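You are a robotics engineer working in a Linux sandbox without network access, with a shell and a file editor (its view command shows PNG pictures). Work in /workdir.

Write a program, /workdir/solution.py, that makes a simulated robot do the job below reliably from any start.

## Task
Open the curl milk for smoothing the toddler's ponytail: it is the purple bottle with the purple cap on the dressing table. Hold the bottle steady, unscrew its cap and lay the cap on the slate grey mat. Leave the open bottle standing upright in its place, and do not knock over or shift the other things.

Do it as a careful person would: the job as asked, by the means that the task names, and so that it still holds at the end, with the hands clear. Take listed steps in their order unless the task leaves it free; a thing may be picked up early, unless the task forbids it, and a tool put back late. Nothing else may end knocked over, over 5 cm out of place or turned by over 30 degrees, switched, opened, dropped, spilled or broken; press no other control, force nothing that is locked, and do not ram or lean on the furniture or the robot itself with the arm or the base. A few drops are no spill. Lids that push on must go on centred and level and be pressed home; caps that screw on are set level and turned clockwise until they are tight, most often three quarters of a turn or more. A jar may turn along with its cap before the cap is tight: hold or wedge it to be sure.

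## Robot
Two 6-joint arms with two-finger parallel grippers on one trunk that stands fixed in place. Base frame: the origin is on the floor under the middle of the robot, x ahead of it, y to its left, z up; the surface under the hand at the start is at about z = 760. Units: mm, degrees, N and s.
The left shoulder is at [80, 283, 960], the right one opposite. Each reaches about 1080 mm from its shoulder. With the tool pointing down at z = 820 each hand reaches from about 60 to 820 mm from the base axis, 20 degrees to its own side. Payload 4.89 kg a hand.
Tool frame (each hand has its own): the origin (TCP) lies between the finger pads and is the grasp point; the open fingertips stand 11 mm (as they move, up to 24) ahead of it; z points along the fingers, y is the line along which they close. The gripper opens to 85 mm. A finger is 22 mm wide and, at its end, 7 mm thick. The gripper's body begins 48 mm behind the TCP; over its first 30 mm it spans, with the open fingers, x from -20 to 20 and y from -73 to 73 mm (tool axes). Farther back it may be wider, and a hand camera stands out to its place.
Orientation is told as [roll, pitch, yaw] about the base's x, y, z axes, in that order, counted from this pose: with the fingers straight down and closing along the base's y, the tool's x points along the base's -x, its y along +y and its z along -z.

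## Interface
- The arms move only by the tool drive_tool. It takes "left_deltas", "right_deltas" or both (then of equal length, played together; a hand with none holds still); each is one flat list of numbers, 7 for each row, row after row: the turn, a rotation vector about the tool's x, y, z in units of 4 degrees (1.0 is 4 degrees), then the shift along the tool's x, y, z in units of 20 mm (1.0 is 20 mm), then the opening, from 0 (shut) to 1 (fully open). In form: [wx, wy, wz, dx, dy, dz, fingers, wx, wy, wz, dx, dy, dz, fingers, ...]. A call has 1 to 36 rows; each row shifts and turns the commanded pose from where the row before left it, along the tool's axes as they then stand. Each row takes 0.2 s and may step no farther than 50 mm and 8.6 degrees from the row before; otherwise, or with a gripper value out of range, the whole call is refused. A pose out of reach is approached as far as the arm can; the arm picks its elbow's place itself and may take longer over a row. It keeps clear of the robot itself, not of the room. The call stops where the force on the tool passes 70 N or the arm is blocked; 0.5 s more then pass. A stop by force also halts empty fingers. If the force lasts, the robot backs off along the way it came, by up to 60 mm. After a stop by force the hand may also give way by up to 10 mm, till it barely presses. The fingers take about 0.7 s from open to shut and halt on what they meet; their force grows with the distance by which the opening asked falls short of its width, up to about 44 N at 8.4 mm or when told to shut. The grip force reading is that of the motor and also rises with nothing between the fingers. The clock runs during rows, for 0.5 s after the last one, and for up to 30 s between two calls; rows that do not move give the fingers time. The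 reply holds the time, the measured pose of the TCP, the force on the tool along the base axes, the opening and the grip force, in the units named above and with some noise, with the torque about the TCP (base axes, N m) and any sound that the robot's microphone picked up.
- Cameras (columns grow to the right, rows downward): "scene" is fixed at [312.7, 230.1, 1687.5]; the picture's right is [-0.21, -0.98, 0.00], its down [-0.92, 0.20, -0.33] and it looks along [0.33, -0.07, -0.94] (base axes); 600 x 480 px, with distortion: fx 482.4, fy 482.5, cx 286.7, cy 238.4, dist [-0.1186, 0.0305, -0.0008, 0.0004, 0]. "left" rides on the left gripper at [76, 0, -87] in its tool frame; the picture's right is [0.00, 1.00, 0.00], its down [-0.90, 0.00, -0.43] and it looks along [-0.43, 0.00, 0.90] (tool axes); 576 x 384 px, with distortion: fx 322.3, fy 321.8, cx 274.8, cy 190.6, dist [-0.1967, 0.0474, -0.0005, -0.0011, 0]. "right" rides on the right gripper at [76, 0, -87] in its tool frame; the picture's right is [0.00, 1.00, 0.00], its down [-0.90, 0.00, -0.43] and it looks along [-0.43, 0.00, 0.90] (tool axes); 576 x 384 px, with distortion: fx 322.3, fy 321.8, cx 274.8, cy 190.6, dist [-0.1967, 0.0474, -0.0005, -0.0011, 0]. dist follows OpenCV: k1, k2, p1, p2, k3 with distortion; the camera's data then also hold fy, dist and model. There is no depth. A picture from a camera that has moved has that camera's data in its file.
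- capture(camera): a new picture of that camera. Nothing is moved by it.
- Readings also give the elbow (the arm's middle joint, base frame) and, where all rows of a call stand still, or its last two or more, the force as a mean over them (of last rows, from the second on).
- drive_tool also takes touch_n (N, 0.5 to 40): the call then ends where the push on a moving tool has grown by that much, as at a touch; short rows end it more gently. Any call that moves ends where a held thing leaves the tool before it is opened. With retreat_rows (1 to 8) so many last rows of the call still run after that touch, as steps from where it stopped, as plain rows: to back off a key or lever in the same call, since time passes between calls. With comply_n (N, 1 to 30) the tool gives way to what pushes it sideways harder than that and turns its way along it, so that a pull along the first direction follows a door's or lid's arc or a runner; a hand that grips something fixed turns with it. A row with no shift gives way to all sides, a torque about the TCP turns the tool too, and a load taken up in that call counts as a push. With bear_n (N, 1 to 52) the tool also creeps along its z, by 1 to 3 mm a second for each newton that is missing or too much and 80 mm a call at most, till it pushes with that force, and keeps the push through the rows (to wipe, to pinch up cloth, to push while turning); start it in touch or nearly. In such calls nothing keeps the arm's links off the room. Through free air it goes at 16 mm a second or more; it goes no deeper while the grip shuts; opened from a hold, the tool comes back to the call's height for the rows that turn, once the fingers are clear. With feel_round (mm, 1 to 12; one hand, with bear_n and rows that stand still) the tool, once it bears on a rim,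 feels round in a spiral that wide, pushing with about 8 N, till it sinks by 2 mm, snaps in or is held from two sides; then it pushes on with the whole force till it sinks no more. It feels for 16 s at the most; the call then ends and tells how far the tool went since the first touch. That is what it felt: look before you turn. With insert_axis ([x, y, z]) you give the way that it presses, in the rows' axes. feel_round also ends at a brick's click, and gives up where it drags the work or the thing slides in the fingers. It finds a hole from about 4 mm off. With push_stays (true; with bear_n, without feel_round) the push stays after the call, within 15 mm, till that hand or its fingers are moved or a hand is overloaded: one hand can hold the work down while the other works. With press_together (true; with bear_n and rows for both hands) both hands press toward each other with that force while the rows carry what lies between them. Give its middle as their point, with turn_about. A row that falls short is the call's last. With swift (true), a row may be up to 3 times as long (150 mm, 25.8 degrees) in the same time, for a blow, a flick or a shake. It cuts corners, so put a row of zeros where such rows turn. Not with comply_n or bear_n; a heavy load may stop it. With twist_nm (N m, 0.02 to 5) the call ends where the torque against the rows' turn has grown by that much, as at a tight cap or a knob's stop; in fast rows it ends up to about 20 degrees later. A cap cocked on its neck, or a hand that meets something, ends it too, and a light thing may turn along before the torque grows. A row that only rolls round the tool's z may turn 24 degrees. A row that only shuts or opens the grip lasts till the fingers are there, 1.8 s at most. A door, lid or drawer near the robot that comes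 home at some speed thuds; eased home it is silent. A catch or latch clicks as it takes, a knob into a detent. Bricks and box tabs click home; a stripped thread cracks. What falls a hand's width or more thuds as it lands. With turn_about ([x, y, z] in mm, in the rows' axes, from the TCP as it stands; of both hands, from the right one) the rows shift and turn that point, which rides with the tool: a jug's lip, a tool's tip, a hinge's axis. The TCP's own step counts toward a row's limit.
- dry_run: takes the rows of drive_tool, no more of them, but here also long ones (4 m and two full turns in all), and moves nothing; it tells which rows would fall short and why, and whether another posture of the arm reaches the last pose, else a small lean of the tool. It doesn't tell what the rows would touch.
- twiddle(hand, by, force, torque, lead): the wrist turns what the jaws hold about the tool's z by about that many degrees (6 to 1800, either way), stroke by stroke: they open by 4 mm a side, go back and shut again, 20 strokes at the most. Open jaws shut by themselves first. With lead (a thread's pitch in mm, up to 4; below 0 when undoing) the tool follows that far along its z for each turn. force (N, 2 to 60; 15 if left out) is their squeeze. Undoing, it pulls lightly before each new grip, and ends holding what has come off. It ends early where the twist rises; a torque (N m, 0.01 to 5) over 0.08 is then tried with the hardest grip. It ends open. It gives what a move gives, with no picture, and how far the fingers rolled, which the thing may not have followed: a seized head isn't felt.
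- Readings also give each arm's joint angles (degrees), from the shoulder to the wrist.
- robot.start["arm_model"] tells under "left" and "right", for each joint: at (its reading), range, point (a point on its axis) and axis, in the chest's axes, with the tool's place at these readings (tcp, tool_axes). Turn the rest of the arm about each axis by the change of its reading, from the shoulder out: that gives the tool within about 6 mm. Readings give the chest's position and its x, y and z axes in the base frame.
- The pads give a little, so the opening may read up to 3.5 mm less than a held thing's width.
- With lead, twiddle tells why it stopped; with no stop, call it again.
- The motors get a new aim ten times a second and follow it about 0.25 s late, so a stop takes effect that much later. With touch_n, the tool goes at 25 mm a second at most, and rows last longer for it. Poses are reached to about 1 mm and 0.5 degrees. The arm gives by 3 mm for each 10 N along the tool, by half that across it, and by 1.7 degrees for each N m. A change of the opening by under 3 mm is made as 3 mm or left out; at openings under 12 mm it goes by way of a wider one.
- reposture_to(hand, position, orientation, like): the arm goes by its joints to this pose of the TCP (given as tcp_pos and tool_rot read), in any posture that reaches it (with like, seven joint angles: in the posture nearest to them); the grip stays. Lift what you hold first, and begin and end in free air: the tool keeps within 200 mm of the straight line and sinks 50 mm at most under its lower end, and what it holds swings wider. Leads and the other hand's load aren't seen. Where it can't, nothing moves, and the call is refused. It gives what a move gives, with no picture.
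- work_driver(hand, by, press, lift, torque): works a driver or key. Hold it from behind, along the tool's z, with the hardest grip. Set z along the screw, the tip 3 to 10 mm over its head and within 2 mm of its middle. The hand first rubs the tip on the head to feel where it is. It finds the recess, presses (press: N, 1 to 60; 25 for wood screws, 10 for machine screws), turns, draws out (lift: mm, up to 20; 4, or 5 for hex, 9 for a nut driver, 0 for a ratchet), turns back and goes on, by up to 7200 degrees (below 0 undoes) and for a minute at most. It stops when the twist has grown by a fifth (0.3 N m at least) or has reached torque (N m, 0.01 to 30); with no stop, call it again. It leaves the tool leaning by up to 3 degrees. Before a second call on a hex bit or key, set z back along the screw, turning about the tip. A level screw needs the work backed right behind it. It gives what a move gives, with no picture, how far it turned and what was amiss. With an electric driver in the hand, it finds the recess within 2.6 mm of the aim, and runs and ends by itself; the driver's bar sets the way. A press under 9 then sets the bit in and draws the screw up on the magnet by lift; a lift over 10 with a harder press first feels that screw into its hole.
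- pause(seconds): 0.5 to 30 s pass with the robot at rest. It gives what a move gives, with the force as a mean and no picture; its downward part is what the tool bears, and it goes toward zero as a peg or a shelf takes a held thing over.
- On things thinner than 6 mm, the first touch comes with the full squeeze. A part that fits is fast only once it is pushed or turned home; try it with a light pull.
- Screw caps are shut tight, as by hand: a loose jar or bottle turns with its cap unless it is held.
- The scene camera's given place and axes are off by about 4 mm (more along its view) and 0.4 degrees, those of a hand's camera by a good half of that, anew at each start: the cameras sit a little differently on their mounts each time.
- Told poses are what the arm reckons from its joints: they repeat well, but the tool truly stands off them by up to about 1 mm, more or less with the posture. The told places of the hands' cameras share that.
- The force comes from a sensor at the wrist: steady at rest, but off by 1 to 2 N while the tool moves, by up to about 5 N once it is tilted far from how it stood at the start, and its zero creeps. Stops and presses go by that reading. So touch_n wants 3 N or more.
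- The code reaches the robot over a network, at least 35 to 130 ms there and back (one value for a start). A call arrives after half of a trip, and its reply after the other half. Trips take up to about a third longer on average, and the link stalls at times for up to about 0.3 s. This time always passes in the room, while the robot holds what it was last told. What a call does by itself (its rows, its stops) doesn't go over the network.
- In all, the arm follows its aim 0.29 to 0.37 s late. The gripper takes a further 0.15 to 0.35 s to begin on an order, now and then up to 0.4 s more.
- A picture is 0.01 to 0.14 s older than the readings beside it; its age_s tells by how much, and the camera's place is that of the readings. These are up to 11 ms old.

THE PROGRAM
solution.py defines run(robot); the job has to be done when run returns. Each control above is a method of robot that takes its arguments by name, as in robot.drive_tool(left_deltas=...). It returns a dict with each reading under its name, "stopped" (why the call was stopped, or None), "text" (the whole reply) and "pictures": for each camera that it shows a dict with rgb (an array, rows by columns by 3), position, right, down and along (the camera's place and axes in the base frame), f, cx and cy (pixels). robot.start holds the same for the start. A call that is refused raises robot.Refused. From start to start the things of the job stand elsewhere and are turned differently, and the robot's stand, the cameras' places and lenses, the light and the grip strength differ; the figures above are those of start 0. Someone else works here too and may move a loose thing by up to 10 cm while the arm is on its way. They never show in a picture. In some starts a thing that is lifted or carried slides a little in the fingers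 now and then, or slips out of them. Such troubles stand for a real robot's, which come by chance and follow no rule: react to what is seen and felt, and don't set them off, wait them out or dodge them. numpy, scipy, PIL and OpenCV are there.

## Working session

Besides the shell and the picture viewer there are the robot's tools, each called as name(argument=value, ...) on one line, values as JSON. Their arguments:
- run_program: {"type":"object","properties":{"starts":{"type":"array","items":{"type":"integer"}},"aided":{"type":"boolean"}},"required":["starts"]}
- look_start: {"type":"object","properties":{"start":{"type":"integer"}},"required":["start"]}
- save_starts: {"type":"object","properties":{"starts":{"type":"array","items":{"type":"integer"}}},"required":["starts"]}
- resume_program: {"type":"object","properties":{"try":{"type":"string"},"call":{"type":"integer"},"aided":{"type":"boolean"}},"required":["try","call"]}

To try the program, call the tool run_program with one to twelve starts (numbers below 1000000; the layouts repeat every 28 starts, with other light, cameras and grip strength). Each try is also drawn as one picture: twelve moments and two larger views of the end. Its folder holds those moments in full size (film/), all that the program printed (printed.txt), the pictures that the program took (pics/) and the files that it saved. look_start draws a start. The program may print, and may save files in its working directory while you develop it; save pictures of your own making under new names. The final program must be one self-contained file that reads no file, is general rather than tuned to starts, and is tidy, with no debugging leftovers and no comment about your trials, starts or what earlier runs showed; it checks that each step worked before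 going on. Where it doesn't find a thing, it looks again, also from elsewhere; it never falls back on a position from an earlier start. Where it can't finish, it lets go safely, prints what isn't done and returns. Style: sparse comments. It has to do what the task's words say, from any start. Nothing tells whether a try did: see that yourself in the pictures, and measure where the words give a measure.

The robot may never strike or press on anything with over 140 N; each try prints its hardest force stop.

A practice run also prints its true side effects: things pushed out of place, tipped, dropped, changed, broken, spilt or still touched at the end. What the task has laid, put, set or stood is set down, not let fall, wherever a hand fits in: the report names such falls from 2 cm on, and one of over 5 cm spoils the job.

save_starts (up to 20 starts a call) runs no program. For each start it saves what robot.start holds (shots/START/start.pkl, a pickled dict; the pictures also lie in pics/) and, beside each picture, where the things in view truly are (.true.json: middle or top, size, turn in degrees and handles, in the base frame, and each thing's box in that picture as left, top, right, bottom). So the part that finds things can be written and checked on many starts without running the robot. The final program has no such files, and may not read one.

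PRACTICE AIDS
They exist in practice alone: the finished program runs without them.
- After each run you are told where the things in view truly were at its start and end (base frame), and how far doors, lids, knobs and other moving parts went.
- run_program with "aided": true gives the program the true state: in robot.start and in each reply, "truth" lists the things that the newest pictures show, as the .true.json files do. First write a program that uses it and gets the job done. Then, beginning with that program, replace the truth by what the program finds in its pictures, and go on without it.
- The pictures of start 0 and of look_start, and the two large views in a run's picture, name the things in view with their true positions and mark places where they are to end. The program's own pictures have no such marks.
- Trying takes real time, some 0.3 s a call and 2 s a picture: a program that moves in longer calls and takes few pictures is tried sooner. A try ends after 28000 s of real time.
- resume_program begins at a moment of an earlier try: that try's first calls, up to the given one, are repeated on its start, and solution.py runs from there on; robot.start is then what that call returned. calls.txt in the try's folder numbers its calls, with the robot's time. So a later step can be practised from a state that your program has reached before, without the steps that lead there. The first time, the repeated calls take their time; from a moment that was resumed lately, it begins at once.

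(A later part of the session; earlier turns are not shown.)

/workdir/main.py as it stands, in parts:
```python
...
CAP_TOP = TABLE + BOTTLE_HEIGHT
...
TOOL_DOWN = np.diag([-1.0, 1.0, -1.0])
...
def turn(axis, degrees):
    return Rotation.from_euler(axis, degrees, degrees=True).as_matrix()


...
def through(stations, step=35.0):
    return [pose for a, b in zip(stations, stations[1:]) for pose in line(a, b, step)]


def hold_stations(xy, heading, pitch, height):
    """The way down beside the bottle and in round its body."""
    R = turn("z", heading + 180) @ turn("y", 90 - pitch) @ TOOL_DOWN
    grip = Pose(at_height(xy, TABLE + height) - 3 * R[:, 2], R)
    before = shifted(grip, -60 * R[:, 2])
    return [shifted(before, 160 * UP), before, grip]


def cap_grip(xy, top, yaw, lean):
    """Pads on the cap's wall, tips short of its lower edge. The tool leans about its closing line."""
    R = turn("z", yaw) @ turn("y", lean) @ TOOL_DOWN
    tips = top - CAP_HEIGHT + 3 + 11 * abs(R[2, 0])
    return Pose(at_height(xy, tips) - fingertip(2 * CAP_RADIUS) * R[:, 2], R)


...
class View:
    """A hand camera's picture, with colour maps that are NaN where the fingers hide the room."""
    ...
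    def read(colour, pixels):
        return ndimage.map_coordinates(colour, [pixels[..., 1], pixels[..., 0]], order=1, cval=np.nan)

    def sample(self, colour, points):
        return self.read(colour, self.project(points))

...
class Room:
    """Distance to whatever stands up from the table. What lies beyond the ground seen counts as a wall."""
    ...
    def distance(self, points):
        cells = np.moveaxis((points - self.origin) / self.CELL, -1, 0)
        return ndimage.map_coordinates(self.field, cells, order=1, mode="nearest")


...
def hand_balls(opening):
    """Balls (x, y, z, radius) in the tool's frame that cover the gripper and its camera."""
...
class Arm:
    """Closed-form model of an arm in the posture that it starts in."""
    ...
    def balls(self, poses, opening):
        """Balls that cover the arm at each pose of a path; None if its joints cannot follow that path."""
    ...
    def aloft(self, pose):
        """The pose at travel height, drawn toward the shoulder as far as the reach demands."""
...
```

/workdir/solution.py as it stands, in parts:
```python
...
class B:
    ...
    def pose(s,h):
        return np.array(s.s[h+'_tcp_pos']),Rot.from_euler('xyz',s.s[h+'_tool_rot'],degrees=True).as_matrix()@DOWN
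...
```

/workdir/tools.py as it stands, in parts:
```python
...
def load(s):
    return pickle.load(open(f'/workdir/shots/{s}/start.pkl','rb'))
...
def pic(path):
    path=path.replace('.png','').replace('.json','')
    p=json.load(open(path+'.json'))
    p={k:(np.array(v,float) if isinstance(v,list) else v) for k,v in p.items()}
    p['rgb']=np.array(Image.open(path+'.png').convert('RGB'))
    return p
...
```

```bash
cd /workdir; sed -i 's/TABLE + height) - 3 \* R/TABLE + height) - 6 * R/' main.py; cat > t3.py <<'E'
from main import *
import time, pickle, sys
from tools import load, truth
np.set_printoptions(suppress=True,precision=0,linewidth=200)
P,S=pickle.load(open('cl.pkl','rb'))
P=P[np.linalg.norm(P[:,:2]-[705,115],axis=1)>45]
d=load(0); arms={h:Arm(d['arm_model'][h],np.array(d['chest position'])) for h in ('left','right')}
def hb(pose,w):
    h=hand_balls(w); return np.c_[pose.p+h[:,:3]@pose.R.T,h[:,3]]
b=np.zeros(2)
for pitch in (10,15,20,25,30,35):
    out=[]
    for height in (30,35,45,55,65):
        H=hb(hold_stations(b,90,pitch,height)[-1],52); g=[]
        for lean in (0,8,16):
            T=np.vstack([hb(cap_grip(b,CAP_TOP,y,lean),46) for y in range(0,360,10)])
            g.append(int((cdist(H[:,:3],T[:,:3])-H[:,3:]-T[:,3]).min()))
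        out.append((height,g))
    print(pitch,out)
names=['up']*8+['elb']*4+['fore']*14+['w1']*6+['w2']*5+['w3']*7+['pad']*12+['kn']*4+['lnk']*8+['palm']*3+['cam','stalk']
for b,h,hs in [([728,-167],'right',range(48,120,6)),([735,147],'left',range(258,318,6)),([571,-171],'right',range(48,140,12))]:
  b=np.array(b,float); room=Room(P,[a.base for a in arms.values()],b,42); A=arms[h]
  for pitch,height in ((15,55),(25,45)):
    for hd in hs:
        w=hold_stations(b,hd,pitch,height); B=A.balls(through([A.aloft(w[0])]+w,15),85)
        if B is None: print(b,pitch,hd,None); continue
        g=(room.distance(B[...,:3])-B[...,3]).min(0)
        print(b,pitch,hd,{n:int(min(x for x,m in zip(g,names) if m==n)) for n in dict.fromkeys(names[12:])})
E
python3 t3.py
```

```text
10 [(30, [48, 48, 48]), (35, [45, 45, 45]), (45, [40, 40, 40]), (55, [37, 37, 37]), (65, [34, 34, 33])]
15 [(30, [37, 37, 37]), (35, [34, 34, 34]), (45, [29, 29, 29]), (55, [26, 26, 26]), (65, [25, 24, 21])]
20 [(30, [25, 25, 25]), (35, [22, 22, 22]), (45, [18, 18, 18]), (55, [16, 16, 15]), (65, [14, 13, 10])]
25 [(30, [14, 14, 14]), (35, [11, 11, 11]), (45, [7, 7, 7]), (55, [5, 5, 5]), (65, [3, 2, 0])]
30 [(30, [2, 3, 3]), (35, [0, 0, 0]), (45, [-4, -3, -4]), (55, [-3, -4, -5]), (65, [-6, -6, -8])]
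35 [(30, [-7, -6, -6]), (35, [-10, -10, -10]), (45, [-15, -15, -15]), (55, [-15, -15, -16]), (65, [-14, -15, -17])]
[ 728. -167.] 15 48 {'fore': 44, 'w1': -42, 'w2': -42, 'w3': 19, 'pad': 28, 'kn': 33, 'lnk': 33, 'palm': 62, 'cam': 104, 'stalk': 110}
[ 728. -167.] 15 54 {'fore': 59, 'w1': -42, 'w2': -42, 'w3': 36, 'pad': 24, 'kn': 28, 'lnk': 26, 'palm': 53, 'cam': 98, 'stalk': 102}
[ 728. -167.] 15 60 {'fore': 73, 'w1': -38, 'w2': -42, 'w3': 55, 'pad': 19, 'kn': 24, 'lnk': 20, 'palm': 45, 'cam': 91, 'stalk': 93}
[ 728. -167.] 15 66 {'fore': 85, 'w1': -22, 'w2': -39, 'w3': 53, 'pad': 15, 'kn': 17, 'lnk': 13, 'palm': 37, 'cam': 84, 'stalk': 83}
[ 728. -167.] 15 72 {'fore': 96, 'w1': -2, 'w2': -21, 'w3': 43, 'pad': 10, 'kn': 10, 'lnk': 6, 'palm': 29, 'cam': 77, 'stalk': 74}
[ 728. -167.] 15 78 {'fore': 112, 'w1': 31, 'w2': 18, 'w3': 32, 'pad': 7, 'kn': 1, 'lnk': -2, 'palm': 21, 'cam': 70, 'stalk': 65}
[ 728. -167.] 15 84 {'fore': 130, 'w1': 78, 'w2': 34, 'w3': 21, 'pad': 5, 'kn': -7, 'lnk': -11, 'palm': 12, 'cam': 64, 'stalk': 56}
[ 728. -167.] 15 90 {'fore': 109, 'w1': 91, 'w2': 15, 'w3': 10, 'pad': 4, 'kn': -14, 'lnk': -15, 'palm': 2, 'cam': 58, 'stalk': 47}
[ 728. -167.] 15 96 {'fore': 92, 'w1': 73, 'w2': 3, 'w3': -1, 'pad': 2, 'kn': -14, 'lnk': -15, 'palm': -8, 'cam': 52, 'stalk': 39}
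[ 728. -167.] 15 102 {'fore': 79, 'w1': 60, 'w2': 2, 'w3': -13, 'pad': 0, 'kn': -14, 'lnk': -15, 'palm': -21, 'cam': 44, 'stalk': 32}
[ 728. -167.] 15 108 {'fore': 71, 'w1': 53, 'w2': 3, 'w3': -25, 'pad': -3, 'kn': -14, 'lnk': -15, 'palm': -22, 'cam': 34, 'stalk': 26}
[ 728. -167.] 15 114 {'fore': 67, 'w1': 48, 'w2': -2, 'w3': -38, 'pad': -5, 'kn': -14, 'lnk': -15, 'palm': -22, 'cam': 24, 'stalk': 23}
[ 728. -167.] 25 48 {'fore': 41, 'w1': -41, 'w2': -42, 'w3': 48, 'pad': 26, 'kn': 32, 'lnk': 32, 'palm': 60, 'cam': 91, 'stalk': 106}
[ 728. -167.] 25 54 {'fore': 57, 'w1': -32, 'w2': -42, 'w3': 64, 'pad': 23, 'kn': 28, 'lnk': 26, 'palm': 52, 'cam': 91, 'stalk': 98}
[ 728. -167.] 25 60 {'fore': 69, 'w1': -20, 'w2': -38, 'w3': 60, 'pad': 18, 'kn': 23, 'lnk': 19, 'palm': 44, 'cam': 86, 'stalk': 91}
[ 728. -167.] 25 66 {'fore': 81, 'w1': -1, 'w2': -20, 'w3': 51, 'pad': 14, 'kn': 17, 'lnk': 13, 'palm': 37, 'cam': 80, 'stalk': 83}
[ 728. -167.] 25 72 {'fore': 96, 'w1': 22, 'w2': 5, 'w3': 41, 'pad': 10, 'kn': 10, 'lnk': 6, 'palm': 30, 'cam': 74, 'stalk': 75}
[ 728. -167.] 25 78 {'fore': 115, 'w1': 50, 'w2': 36, 'w3': 30, 'pad': 6, 'kn': 2, 'lnk': -2, 'palm': 21, 'cam': 68, 'stalk': 68}
[ 728. -167.] 25 84 {'fore': 137, 'w1': 83, 'w2': 54, 'w3': 20, 'pad': 5, 'kn': -7, 'lnk': -11, 'palm': 12, 'cam': 62, 'stalk': 61}
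[ 728. -167.] 25 90 {'fore': 133, 'w1': 114, 'w2': 41, 'w3': 10, 'pad': 4, 'kn': -13, 'lnk': -15, 'palm': 2, 'cam': 56, 'stalk': 54}
[ 728. -167.] 25 96 {'fore': 118, 'w1': 99, 'w2': 34, 'w3': -1, 'pad': 2, 'kn': -14, 'lnk': -15, 'palm': -9, 'cam': 50, 'stalk': 48}
[ 728. -167.] 25 102 {'fore': 107, 'w1': 88, 'w2': 34, 'w3': -13, 'pad': 0, 'kn': -14, 'lnk': -15, 'palm': -20, 'cam': 43, 'stalk': 42}
[ 728. -167.] 25 108 {'fore': 99, 'w1': 80, 'w2': 26, 'w3': -25, 'pad': -4, 'kn': -14, 'lnk': -15, 'palm': -22, 'cam': 34, 'stalk': 37}
[ 728. -167.] 25 114 {'fore': 94, 'w1': 75, 'w2': 16, 'w3': -36, 'pad': -5, 'kn': -14, 'lnk': -15, 'palm': -22, 'cam': 24, 'stalk': 31}
[735. 147.] 15 258 {'fore': 8, 'w1': -7, 'w2': 20, 'w3': -14, 'pad': 13, 'kn': 12, 'lnk': 8, 'palm': 8, 'cam': 87, 'stalk': 68}
[735. 147.] 15 264 {'fore': 26, 'w1': 9, 'w2': 22, 'w3': -12, 'pad': 16, 'kn': 14, 'lnk': 12, 'palm': 9, 'cam': 87, 'stalk': 69}
[735. 147.] 15 270 {'fore': 50, 'w1': 33, 'w2': 27, 'w3': -12, 'pad': 19, 'kn': 17, 'lnk': 17, 'palm': 9, 'cam': 89, 'stalk': 70}
[735. 147.] 15 276 {'fore': 77, 'w1': 60, 'w2': 35, 'w3': -9, 'pad': 23, 'kn': 23, 'lnk': 9, 'palm': 9, 'cam': 90, 'stalk': 72}
[735. 147.] 15 282 {'fore': 103, 'w1': 59, 'w2': 45, 'w3': -7, 'pad': 26, 'kn': 18, 'lnk': 3, 'palm': 8, 'cam': 93, 'stalk': 74}
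[735. 147.] 15 288 {'fore': 104, 'w1': 49, 'w2': 37, 'w3': -6, 'pad': 30, 'kn': 16, 'lnk': 7, 'palm': 9, 'cam': 94, 'stalk': 75}
[735. 147.] 15 294 {'fore': 100, 'w1': 51, 'w2': 39, 'w3': -2, 'pad': 30, 'kn': 13, 'lnk': 7, 'palm': 10, 'cam': 95, 'stalk': 77}
[735. 147.] 15 300 {'fore': 100, 'w1': 51, 'w2': 50, 'w3': 0, 'pad': 30, 'kn': 13, 'lnk': 5, 'palm': 11, 'cam': 98, 'stalk': 80}
[735. 147.] 15 306 {'fore': 101, 'w1': 42, 'w2': 42, 'w3': 3, 'pad': 32, 'kn': 11, 'lnk': 8, 'palm': 15, 'cam': 100, 'stalk': 82}
[735. 147.] 15 312 {'fore': 102, 'w1': 33, 'w2': 33, 'w3': 10, 'pad': 29, 'kn': 11, 'lnk': 8, 'palm': 16, 'cam': 99, 'stalk': 85}
[735. 147.] 25 258 {'fore': 37, 'w1': 20, 'w2': 41, 'w3': 3, 'pad': 12, 'kn': 19, 'lnk': 17, 'palm': 21, 'cam': 77, 'stalk': 86}
[735. 147.] 25 264 {'fore': 53, 'w1': 36, 'w2': 42, 'w3': 5, 'pad': 15, 'kn': 20, 'lnk': 19, 'palm': 22, 'cam': 81, 'stalk': 87}
[735. 147.] 25 270 {'fore': 73, 'w1': 55, 'w2': 47, 'w3': 3, 'pad': 18, 'kn': 24, 'lnk': 24, 'palm': 23, 'cam': 84, 'stalk': 85}
[735. 147.] 25 276 {'fore': 93, 'w1': 77, 'w2': 54, 'w3': 3, 'pad': 22, 'kn': 30, 'lnk': 23, 'palm': 23, 'cam': 88, 'stalk': 86}
[735. 147.] 25 282 {'fore': 113, 'w1': 85, 'w2': 62, 'w3': 4, 'pad': 25, 'kn': 26, 'lnk': 18, 'palm': 22, 'cam': 91, 'stalk': 87}
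[735. 147.] 25 288 {'fore': 116, 'w1': 80, 'w2': 70, 'w3': 5, 'pad': 29, 'kn': 24, 'lnk': 20, 'palm': 22, 'cam': 94, 'stalk': 88}
[735. 147.] 25 294 {'fore': 112, 'w1': 71, 'w2': 66, 'w3': 6, 'pad': 34, 'kn': 22, 'lnk': 19, 'palm': 22, 'cam': 96, 'stalk': 89}
[735. 147.] 25 300 {'fore': 110, 'w1': 59, 'w2': 55, 'w3': 7, 'pad': 35, 'kn': 21, 'lnk': 16, 'palm': 23, 'cam': 98, 'stalk': 89}
[735. 147.] 25 306 {'fore': 110, 'w1': 49, 'w2': 47, 'w3': 11, 'pad': 37, 'kn': 19, 'lnk': 17, 'palm': 24, 'cam': 99, 'stalk': 91}
[735. 147.] 25 312 {'fore': 111, 'w1': 42, 'w2': 42, 'w3': 17, 'pad': 35, 'kn': 19, 'lnk': 17, 'palm': 24, 'cam': 100, 'stalk': 93}
[ 571. -171.] 15 48 {'fore': -40, 'w1': -41, 'w2': -34, 'w3': -35, 'pad': 34, 'kn': 46, 'lnk': 10, 'palm': 26, 'cam': 73, 'stalk': 55}
[ 571. -171.] 15 60 {'fore': -26, 'w1': -42, 'w2': -42, 'w3': -40, 'pad': 42, 'kn': 55, 'lnk': 26, 'palm': 19, 'cam': 67, 'stalk': 46}
[ 571. -171.] 15 72 {'fore': -8, 'w1': -42, 'w2': -42, 'w3': -22, 'pad': 50, 'kn': 71, 'lnk': 35, 'palm': 22, 'cam': 72, 'stalk': 52}
[ 571. -171.] 15 84 {'fore': 60, 'w1': 19, 'w2': 18, 'w3': 0, 'pad': 59, 'kn': 56, 'lnk': 18, 'palm': 19, 'cam': 83, 'stalk': 68}
[ 571. -171.] 15 96 {'fore': 128, 'w1': 73, 'w2': 57, 'w3': 28, 'pad': 67, 'kn': 45, 'lnk': 11, 'palm': 31, 'cam': 102, 'stalk': 91}
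[ 571. -171.] 15 108 {'fore': 126, 'w1': 107, 'w2': 77, 'w3': 54, 'pad': 60, 'kn': 47, 'lnk': 30, 'palm': 52, 'cam': 121, 'stalk': 112}
[ 571. -171.] 15 120 {'fore': 121, 'w1': 101, 'w2': 35, 'w3': 35, 'pad': 54, 'kn': 58, 'lnk': 51, 'palm': 73, 'cam': 130, 'stalk': 130}
[ 571. -171.] 15 132 {'fore': 130, 'w1': 110, 'w2': 17, 'w3': 17, 'pad': 50, 'kn': 51, 'lnk': 58, 'palm': 79, 'cam': 115, 'stalk': 103}
[ 571. -171.] 25 48 {'fore': -36, 'w1': -39, 'w2': -18, 'w3': -6, 'pad': 30, 'kn': 51, 'lnk': 23, 'palm': 36, 'cam': 95, 'stalk': 76}
[ 571. -171.] 25 60 {'fore': -27, 'w1': -42, 'w2': -40, 'w3': -15, 'pad': 38, 'kn': 62, 'lnk': 37, 'palm': 32, 'cam': 91, 'stalk': 70}
[ 571. -171.] 25 72 {'fore': 1, 'w1': -29, 'w2': -24, 'w3': -6, 'pad': 47, 'kn': 76, 'lnk': 42, 'palm': 35, 'cam': 95, 'stalk': 75}
[ 571. -171.] 25 84 {'fore': 55, 'w1': 19, 'w2': 19, 'w3': 16, 'pad': 56, 'kn': 61, 'lnk': 28, 'palm': 32, 'cam': 103, 'stalk': 86}
[ 571. -171.] 25 96 {'fore': 112, 'w1': 67, 'w2': 62, 'w3': 39, 'pad': 64, 'kn': 50, 'lnk': 23, 'palm': 40, 'cam': 117, 'stalk': 105}
[ 571. -171.] 25 108 {'fore': 154, 'w1': 103, 'w2': 99, 'w3': 63, 'pad': 59, 'kn': 51, 'lnk': 36, 'palm': 60, 'cam': 126, 'stalk': 121}
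[ 571. -171.] 25 120 {'fore': 147, 'w1': 128, 'w2': 69, 'w3': 69, 'pad': 53, 'kn': 61, 'lnk': 56, 'palm': 80, 'cam': 118, 'stalk': 136}
[ 571. -171.] 25 132 {'fore': 154, 'w1': 134, 'w2': 55, 'w3': 53, 'pad': 47, 'kn': 48, 'lnk': 55, 'palm': 83, 'cam': 107, 'stalk': 120}
```

```bash
cd /workdir; python3 - <<'E'
import re
s=open('main.py').read()
s=s.replace('R = turn("z", heading + 180) @ turn("y", 90 - pitch) @ TOOL_DOWN','R = turn("z", heading) @ turn("y", pitch - 90) @ TOOL_DOWN')
open('main.py','w').write(s)
s=open('t3.py').read()
s=s.replace('(30,35,45,55,65)','(70,80,90,100,110)').replace('((15,55),(25,45))','((30,95),)').replace('range(48,120,6)','range(24,90,6)')
open('t3.py','w').write(s)
E
python3 t3.py; python3 -c "
from main import *
print(hold_stations(np.zeros(2),90,30,95))
from tools import pic
v=View(pic('runs/004_start0/pics/065_left'),85)
c=np.array([709.5,117.])
for z in range(765,945,6):
    r=np.arange(0,35,.5); w=[np.nansum(v.sample(v.purple,np.c_[c[0]+s*r,c[1]+r*0+3,r*0+z]))*.5 for s in (1,-1)]
    print(z,np.round(w,1),v.sample(v.lilac,np.array([[c[0],c[1]+min(np.mean(w),26),z]])).round(1))
"
```

```text
10 [(70, [72, 72, 73]), (80, [62, 63, 63]), (90, [53, 53, 53]), (100, [43, 44, 44]), (110, [34, 34, 35])]
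15 [(70, [66, 66, 67]), (80, [57, 58, 58]), (90, [49, 50, 50]), (100, [40, 41, 41]), (110, [31, 32, 32])]
20 [(70, [59, 60, 60]), (80, [51, 51, 52]), (90, [43, 43, 43]), (100, [35, 36, 36]), (110, [28, 29, 29])]
25 [(70, [53, 53, 54]), (80, [44, 45, 45]), (90, [37, 37, 37]), (100, [29, 30, 30]), (110, [23, 23, 23])]
30 [(70, [46, 47, 47]), (80, [38, 38, 39]), (90, [30, 30, 31]), (100, [23, 23, 23]), (110, [17, 17, 17])]
35 [(70, [40, 40, 40]), (80, [31, 32, 32]), (90, [24, 24, 24]), (100, [17, 17, 17]), (110, [11, 11, 11])]
[ 728. -167.] 30 24 {'fore': 1, 'w1': -12, 'w2': 32, 'w3': 68, 'pad': 20, 'kn': 16, 'lnk': 19, 'palm': 47, 'cam': 88, 'stalk': 109}
[ 728. -167.] 30 30 {'fore': 13, 'w1': -9, 'w2': 15, 'w3': 75, 'pad': 25, 'kn': 21, 'lnk': 27, 'palm': 54, 'cam': 78, 'stalk': 100}
[ 728. -167.] 30 36 {'fore': 28, 'w1': -4, 'w2': 2, 'w3': 83, 'pad': 29, 'kn': 27, 'lnk': 34, 'palm': 61, 'cam': 73, 'stalk': 96}
[ 728. -167.] 30 42 {'fore': 43, 'w1': 1, 'w2': -5, 'w3': 89, 'pad': 32, 'kn': 33, 'lnk': 42, 'palm': 68, 'cam': 74, 'stalk': 97}
[ 728. -167.] 30 48 {'fore': 59, 'w1': 8, 'w2': -2, 'w3': 86, 'pad': 27, 'kn': 35, 'lnk': 37, 'palm': 65, 'cam': 78, 'stalk': 102}
[ 728. -167.] 30 54 {'fore': 75, 'w1': 21, 'w2': 3, 'w3': 78, 'pad': 23, 'kn': 32, 'lnk': 30, 'palm': 58, 'cam': 84, 'stalk': 109}
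[ 728. -167.] 30 60 {'fore': 91, 'w1': 34, 'w2': 16, 'w3': 69, 'pad': 18, 'kn': 28, 'lnk': 25, 'palm': 52, 'cam': 84, 'stalk': 101}
[ 728. -167.] 30 66 {'fore': 108, 'w1': 52, 'w2': 35, 'w3': 60, 'pad': 13, 'kn': 25, 'lnk': 22, 'palm': 45, 'cam': 72, 'stalk': 89}
[ 728. -167.] 30 72 {'fore': 126, 'w1': 74, 'w2': 58, 'w3': 52, 'pad': 9, 'kn': 20, 'lnk': 18, 'palm': 40, 'cam': 61, 'stalk': 77}
[ 728. -167.] 30 78 {'fore': 147, 'w1': 99, 'w2': 86, 'w3': 43, 'pad': 6, 'kn': 17, 'lnk': 13, 'palm': 35, 'cam': 52, 'stalk': 65}
[ 728. -167.] 30 84 {'fore': 158, 'w1': 128, 'w2': 115, 'w3': 35, 'pad': 5, 'kn': 12, 'lnk': 8, 'palm': 30, 'cam': 42, 'stalk': 53}
[735. 147.] 30 258 {'fore': 51, 'w1': 33, 'w2': 75, 'w3': 59, 'pad': 14, 'kn': 22, 'lnk': 34, 'palm': 58, 'cam': 0, 'stalk': 33}
[735. 147.] 30 264 {'fore': 65, 'w1': 48, 'w2': 88, 'w3': 59, 'pad': 17, 'kn': 28, 'lnk': 41, 'palm': 64, 'cam': 0, 'stalk': 33}
[735. 147.] 30 270 {'fore': 83, 'w1': 65, 'w2': 107, 'w3': 57, 'pad': 19, 'kn': 35, 'lnk': 48, 'palm': 70, 'cam': -1, 'stalk': 32}
[735. 147.] 30 276 {'fore': 100, 'w1': 84, 'w2': 115, 'w3': 58, 'pad': 22, 'kn': 42, 'lnk': 55, 'palm': 75, 'cam': 0, 'stalk': 32}
[735. 147.] 30 282 {'fore': 120, 'w1': 102, 'w2': 120, 'w3': 59, 'pad': 25, 'kn': 48, 'lnk': 62, 'palm': 76, 'cam': 0, 'stalk': 35}
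[735. 147.] 30 288 {'fore': 136, 'w1': 119, 'w2': 126, 'w3': 60, 'pad': 29, 'kn': 54, 'lnk': 69, 'palm': 75, 'cam': 1, 'stalk': 36}
[735. 147.] 30 294 {'fore': 153, 'w1': 123, 'w2': 116, 'w3': 61, 'pad': 33, 'kn': 60, 'lnk': 65, 'palm': 75, 'cam': 8, 'stalk': 39}
[735. 147.] 30 300 {'fore': 149, 'w1': 110, 'w2': 104, 'w3': 64, 'pad': 38, 'kn': 63, 'lnk': 60, 'palm': 75, 'cam': 17, 'stalk': 45}
[735. 147.] 30 306 {'fore': 147, 'w1': 101, 'w2': 94, 'w3': 67, 'pad': 42, 'kn': 58, 'lnk': 55, 'palm': 75, 'cam': 23, 'stalk': 52}
[735. 147.] 30 312 {'fore': 145, 'w1': 94, 'w2': 87, 'w3': 69, 'pad': 47, 'kn': 55, 'lnk': 51, 'palm': 69, 'cam': 29, 'stalk': 57}
[ 571. -171.] 30 48 {'fore': 0, 'w1': -4, 'w2': 24, 'w3': 50, 'pad': 62, 'kn': 80, 'lnk': 65, 'palm': 68, 'cam': 12, 'stalk': 31}
[ 571. -171.] 30 60 {'fore': 22, 'w1': 9, 'w2': 18, 'w3': 44, 'pad': 68, 'kn': 90, 'lnk': 79, 'palm': 70, 'cam': -12, 'stalk': 17}
[ 571. -171.] 30 72 {'fore': 57, 'w1': 38, 'w2': 40, 'w3': 50, 'pad': 76, 'kn': 87, 'lnk': 68, 'palm': 68, 'cam': 0, 'stalk': 26}
[ 571. -171.] 30 84 {'fore': 101, 'w1': 79, 'w2': 78, 'w3': 61, 'pad': 77, 'kn': 77, 'lnk': 59, 'palm': 71, 'cam': 21, 'stalk': 47}
[ 571. -171.] 30 96 {'fore': 147, 'w1': 117, 'w2': 112, 'w3': 78, 'pad': 68, 'kn': 76, 'lnk': 64, 'palm': 80, 'cam': 47, 'stalk': 69}
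[ 571. -171.] 30 108 {'fore': 169, 'w1': 150, 'w2': 141, 'w3': 93, 'pad': 61, 'kn': 75, 'lnk': 75, 'palm': 93, 'cam': 69, 'stalk': 91}
[ 571. -171.] 30 120 {'fore': 162, 'w1': 143, 'w2': 131, 'w3': 109, 'pad': 56, 'kn': 62, 'lnk': 70, 'palm': 97, 'cam': 88, 'stalk': 113}
[ 571. -171.] 30 132 {'fore': 167, 'w1': 147, 'w2': 95, 'w3': 90, 'pad': 52, 'kn': 50, 'lnk': 55, 'palm': 83, 'cam': 70, 'stalk': 86}
[Pose(p=array([-1.26915537e-14, -5.71576766e+01,  1.04800000e+03]), R=array([[-1.11022302e-16, -1.00000000e+00,  1.92296269e-16],
       [-5.00000000e-01,  2.22044605e-16,  8.66025404e-01],
       [-8.66025404e-01,  0.00000000e+00, -5.00000000e-01]])), Pose(p=array([-1.26915537e-14, -5.71576766e+01,  8.88000000e+02]), R=array([[-1.11022302e-16, -1.00000000e+00,  1.92296269e-16],
       [-5.00000000e-01,  2.22044605e-16,  8.66025404e-01],
       [-8.66025404e-01,  0.00000000e+00, -5.00000000e-01]])), Pose(p=array([-1.15377761e-15, -5.19615242e+00,  8.58000000e+02]), R=array([[-1.11022302e-16, -1.00000000e+00,  1.92296269e-16],
       [-5.00000000e-01,  2.22044605e-16,  8.66025404e-01],
       [-8.66025404e-01,  0.00000000e+00, -5.00000000e-01]]))]
765 [21.5 22.1] [0.]
771 [21.8 22.9] [0.]
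777 [22.  23.7] [0.]
783 [22.3 24.4] [0.]
789 [22.5 25.1] [0.]
795 [22.5 25.2] [0.]
801 [21.3 21.2] [0.]
807 [19.6 23.2] [0.]
813 [19.2 24.9] [0.]
819 [19.7 25.4] [1.]
825 [21.1 24.3] [1.]
831 [20.9 19.4] [1.]
837 [24.  25.2] [1.]
843 [23.9 24.8] [1.]
849 [23.9 26.4] [1.]
855 [24.1 26.3] [0.7]
861 [24.2 26.1] [1.]
867 [25.2 26.6] [1.]
873 [23.8 26.8] [1.]
879 [24.3 26. ] [0.3]
885 [25.6 25.8] [0.]
891 [27.7 25.8] [0.]
897 [27.2 24.5] [0.]
903 [26.9 21.2] [0.]
909 [23.2 17.7] [0.]
915 [19.6 16.1] [0.]
921 [19.4 16.8] [1.]
927 [16.3 17.1] [1.]
933 [14.3 17.2] [1.]
939 [0. 0.] [nan]
```

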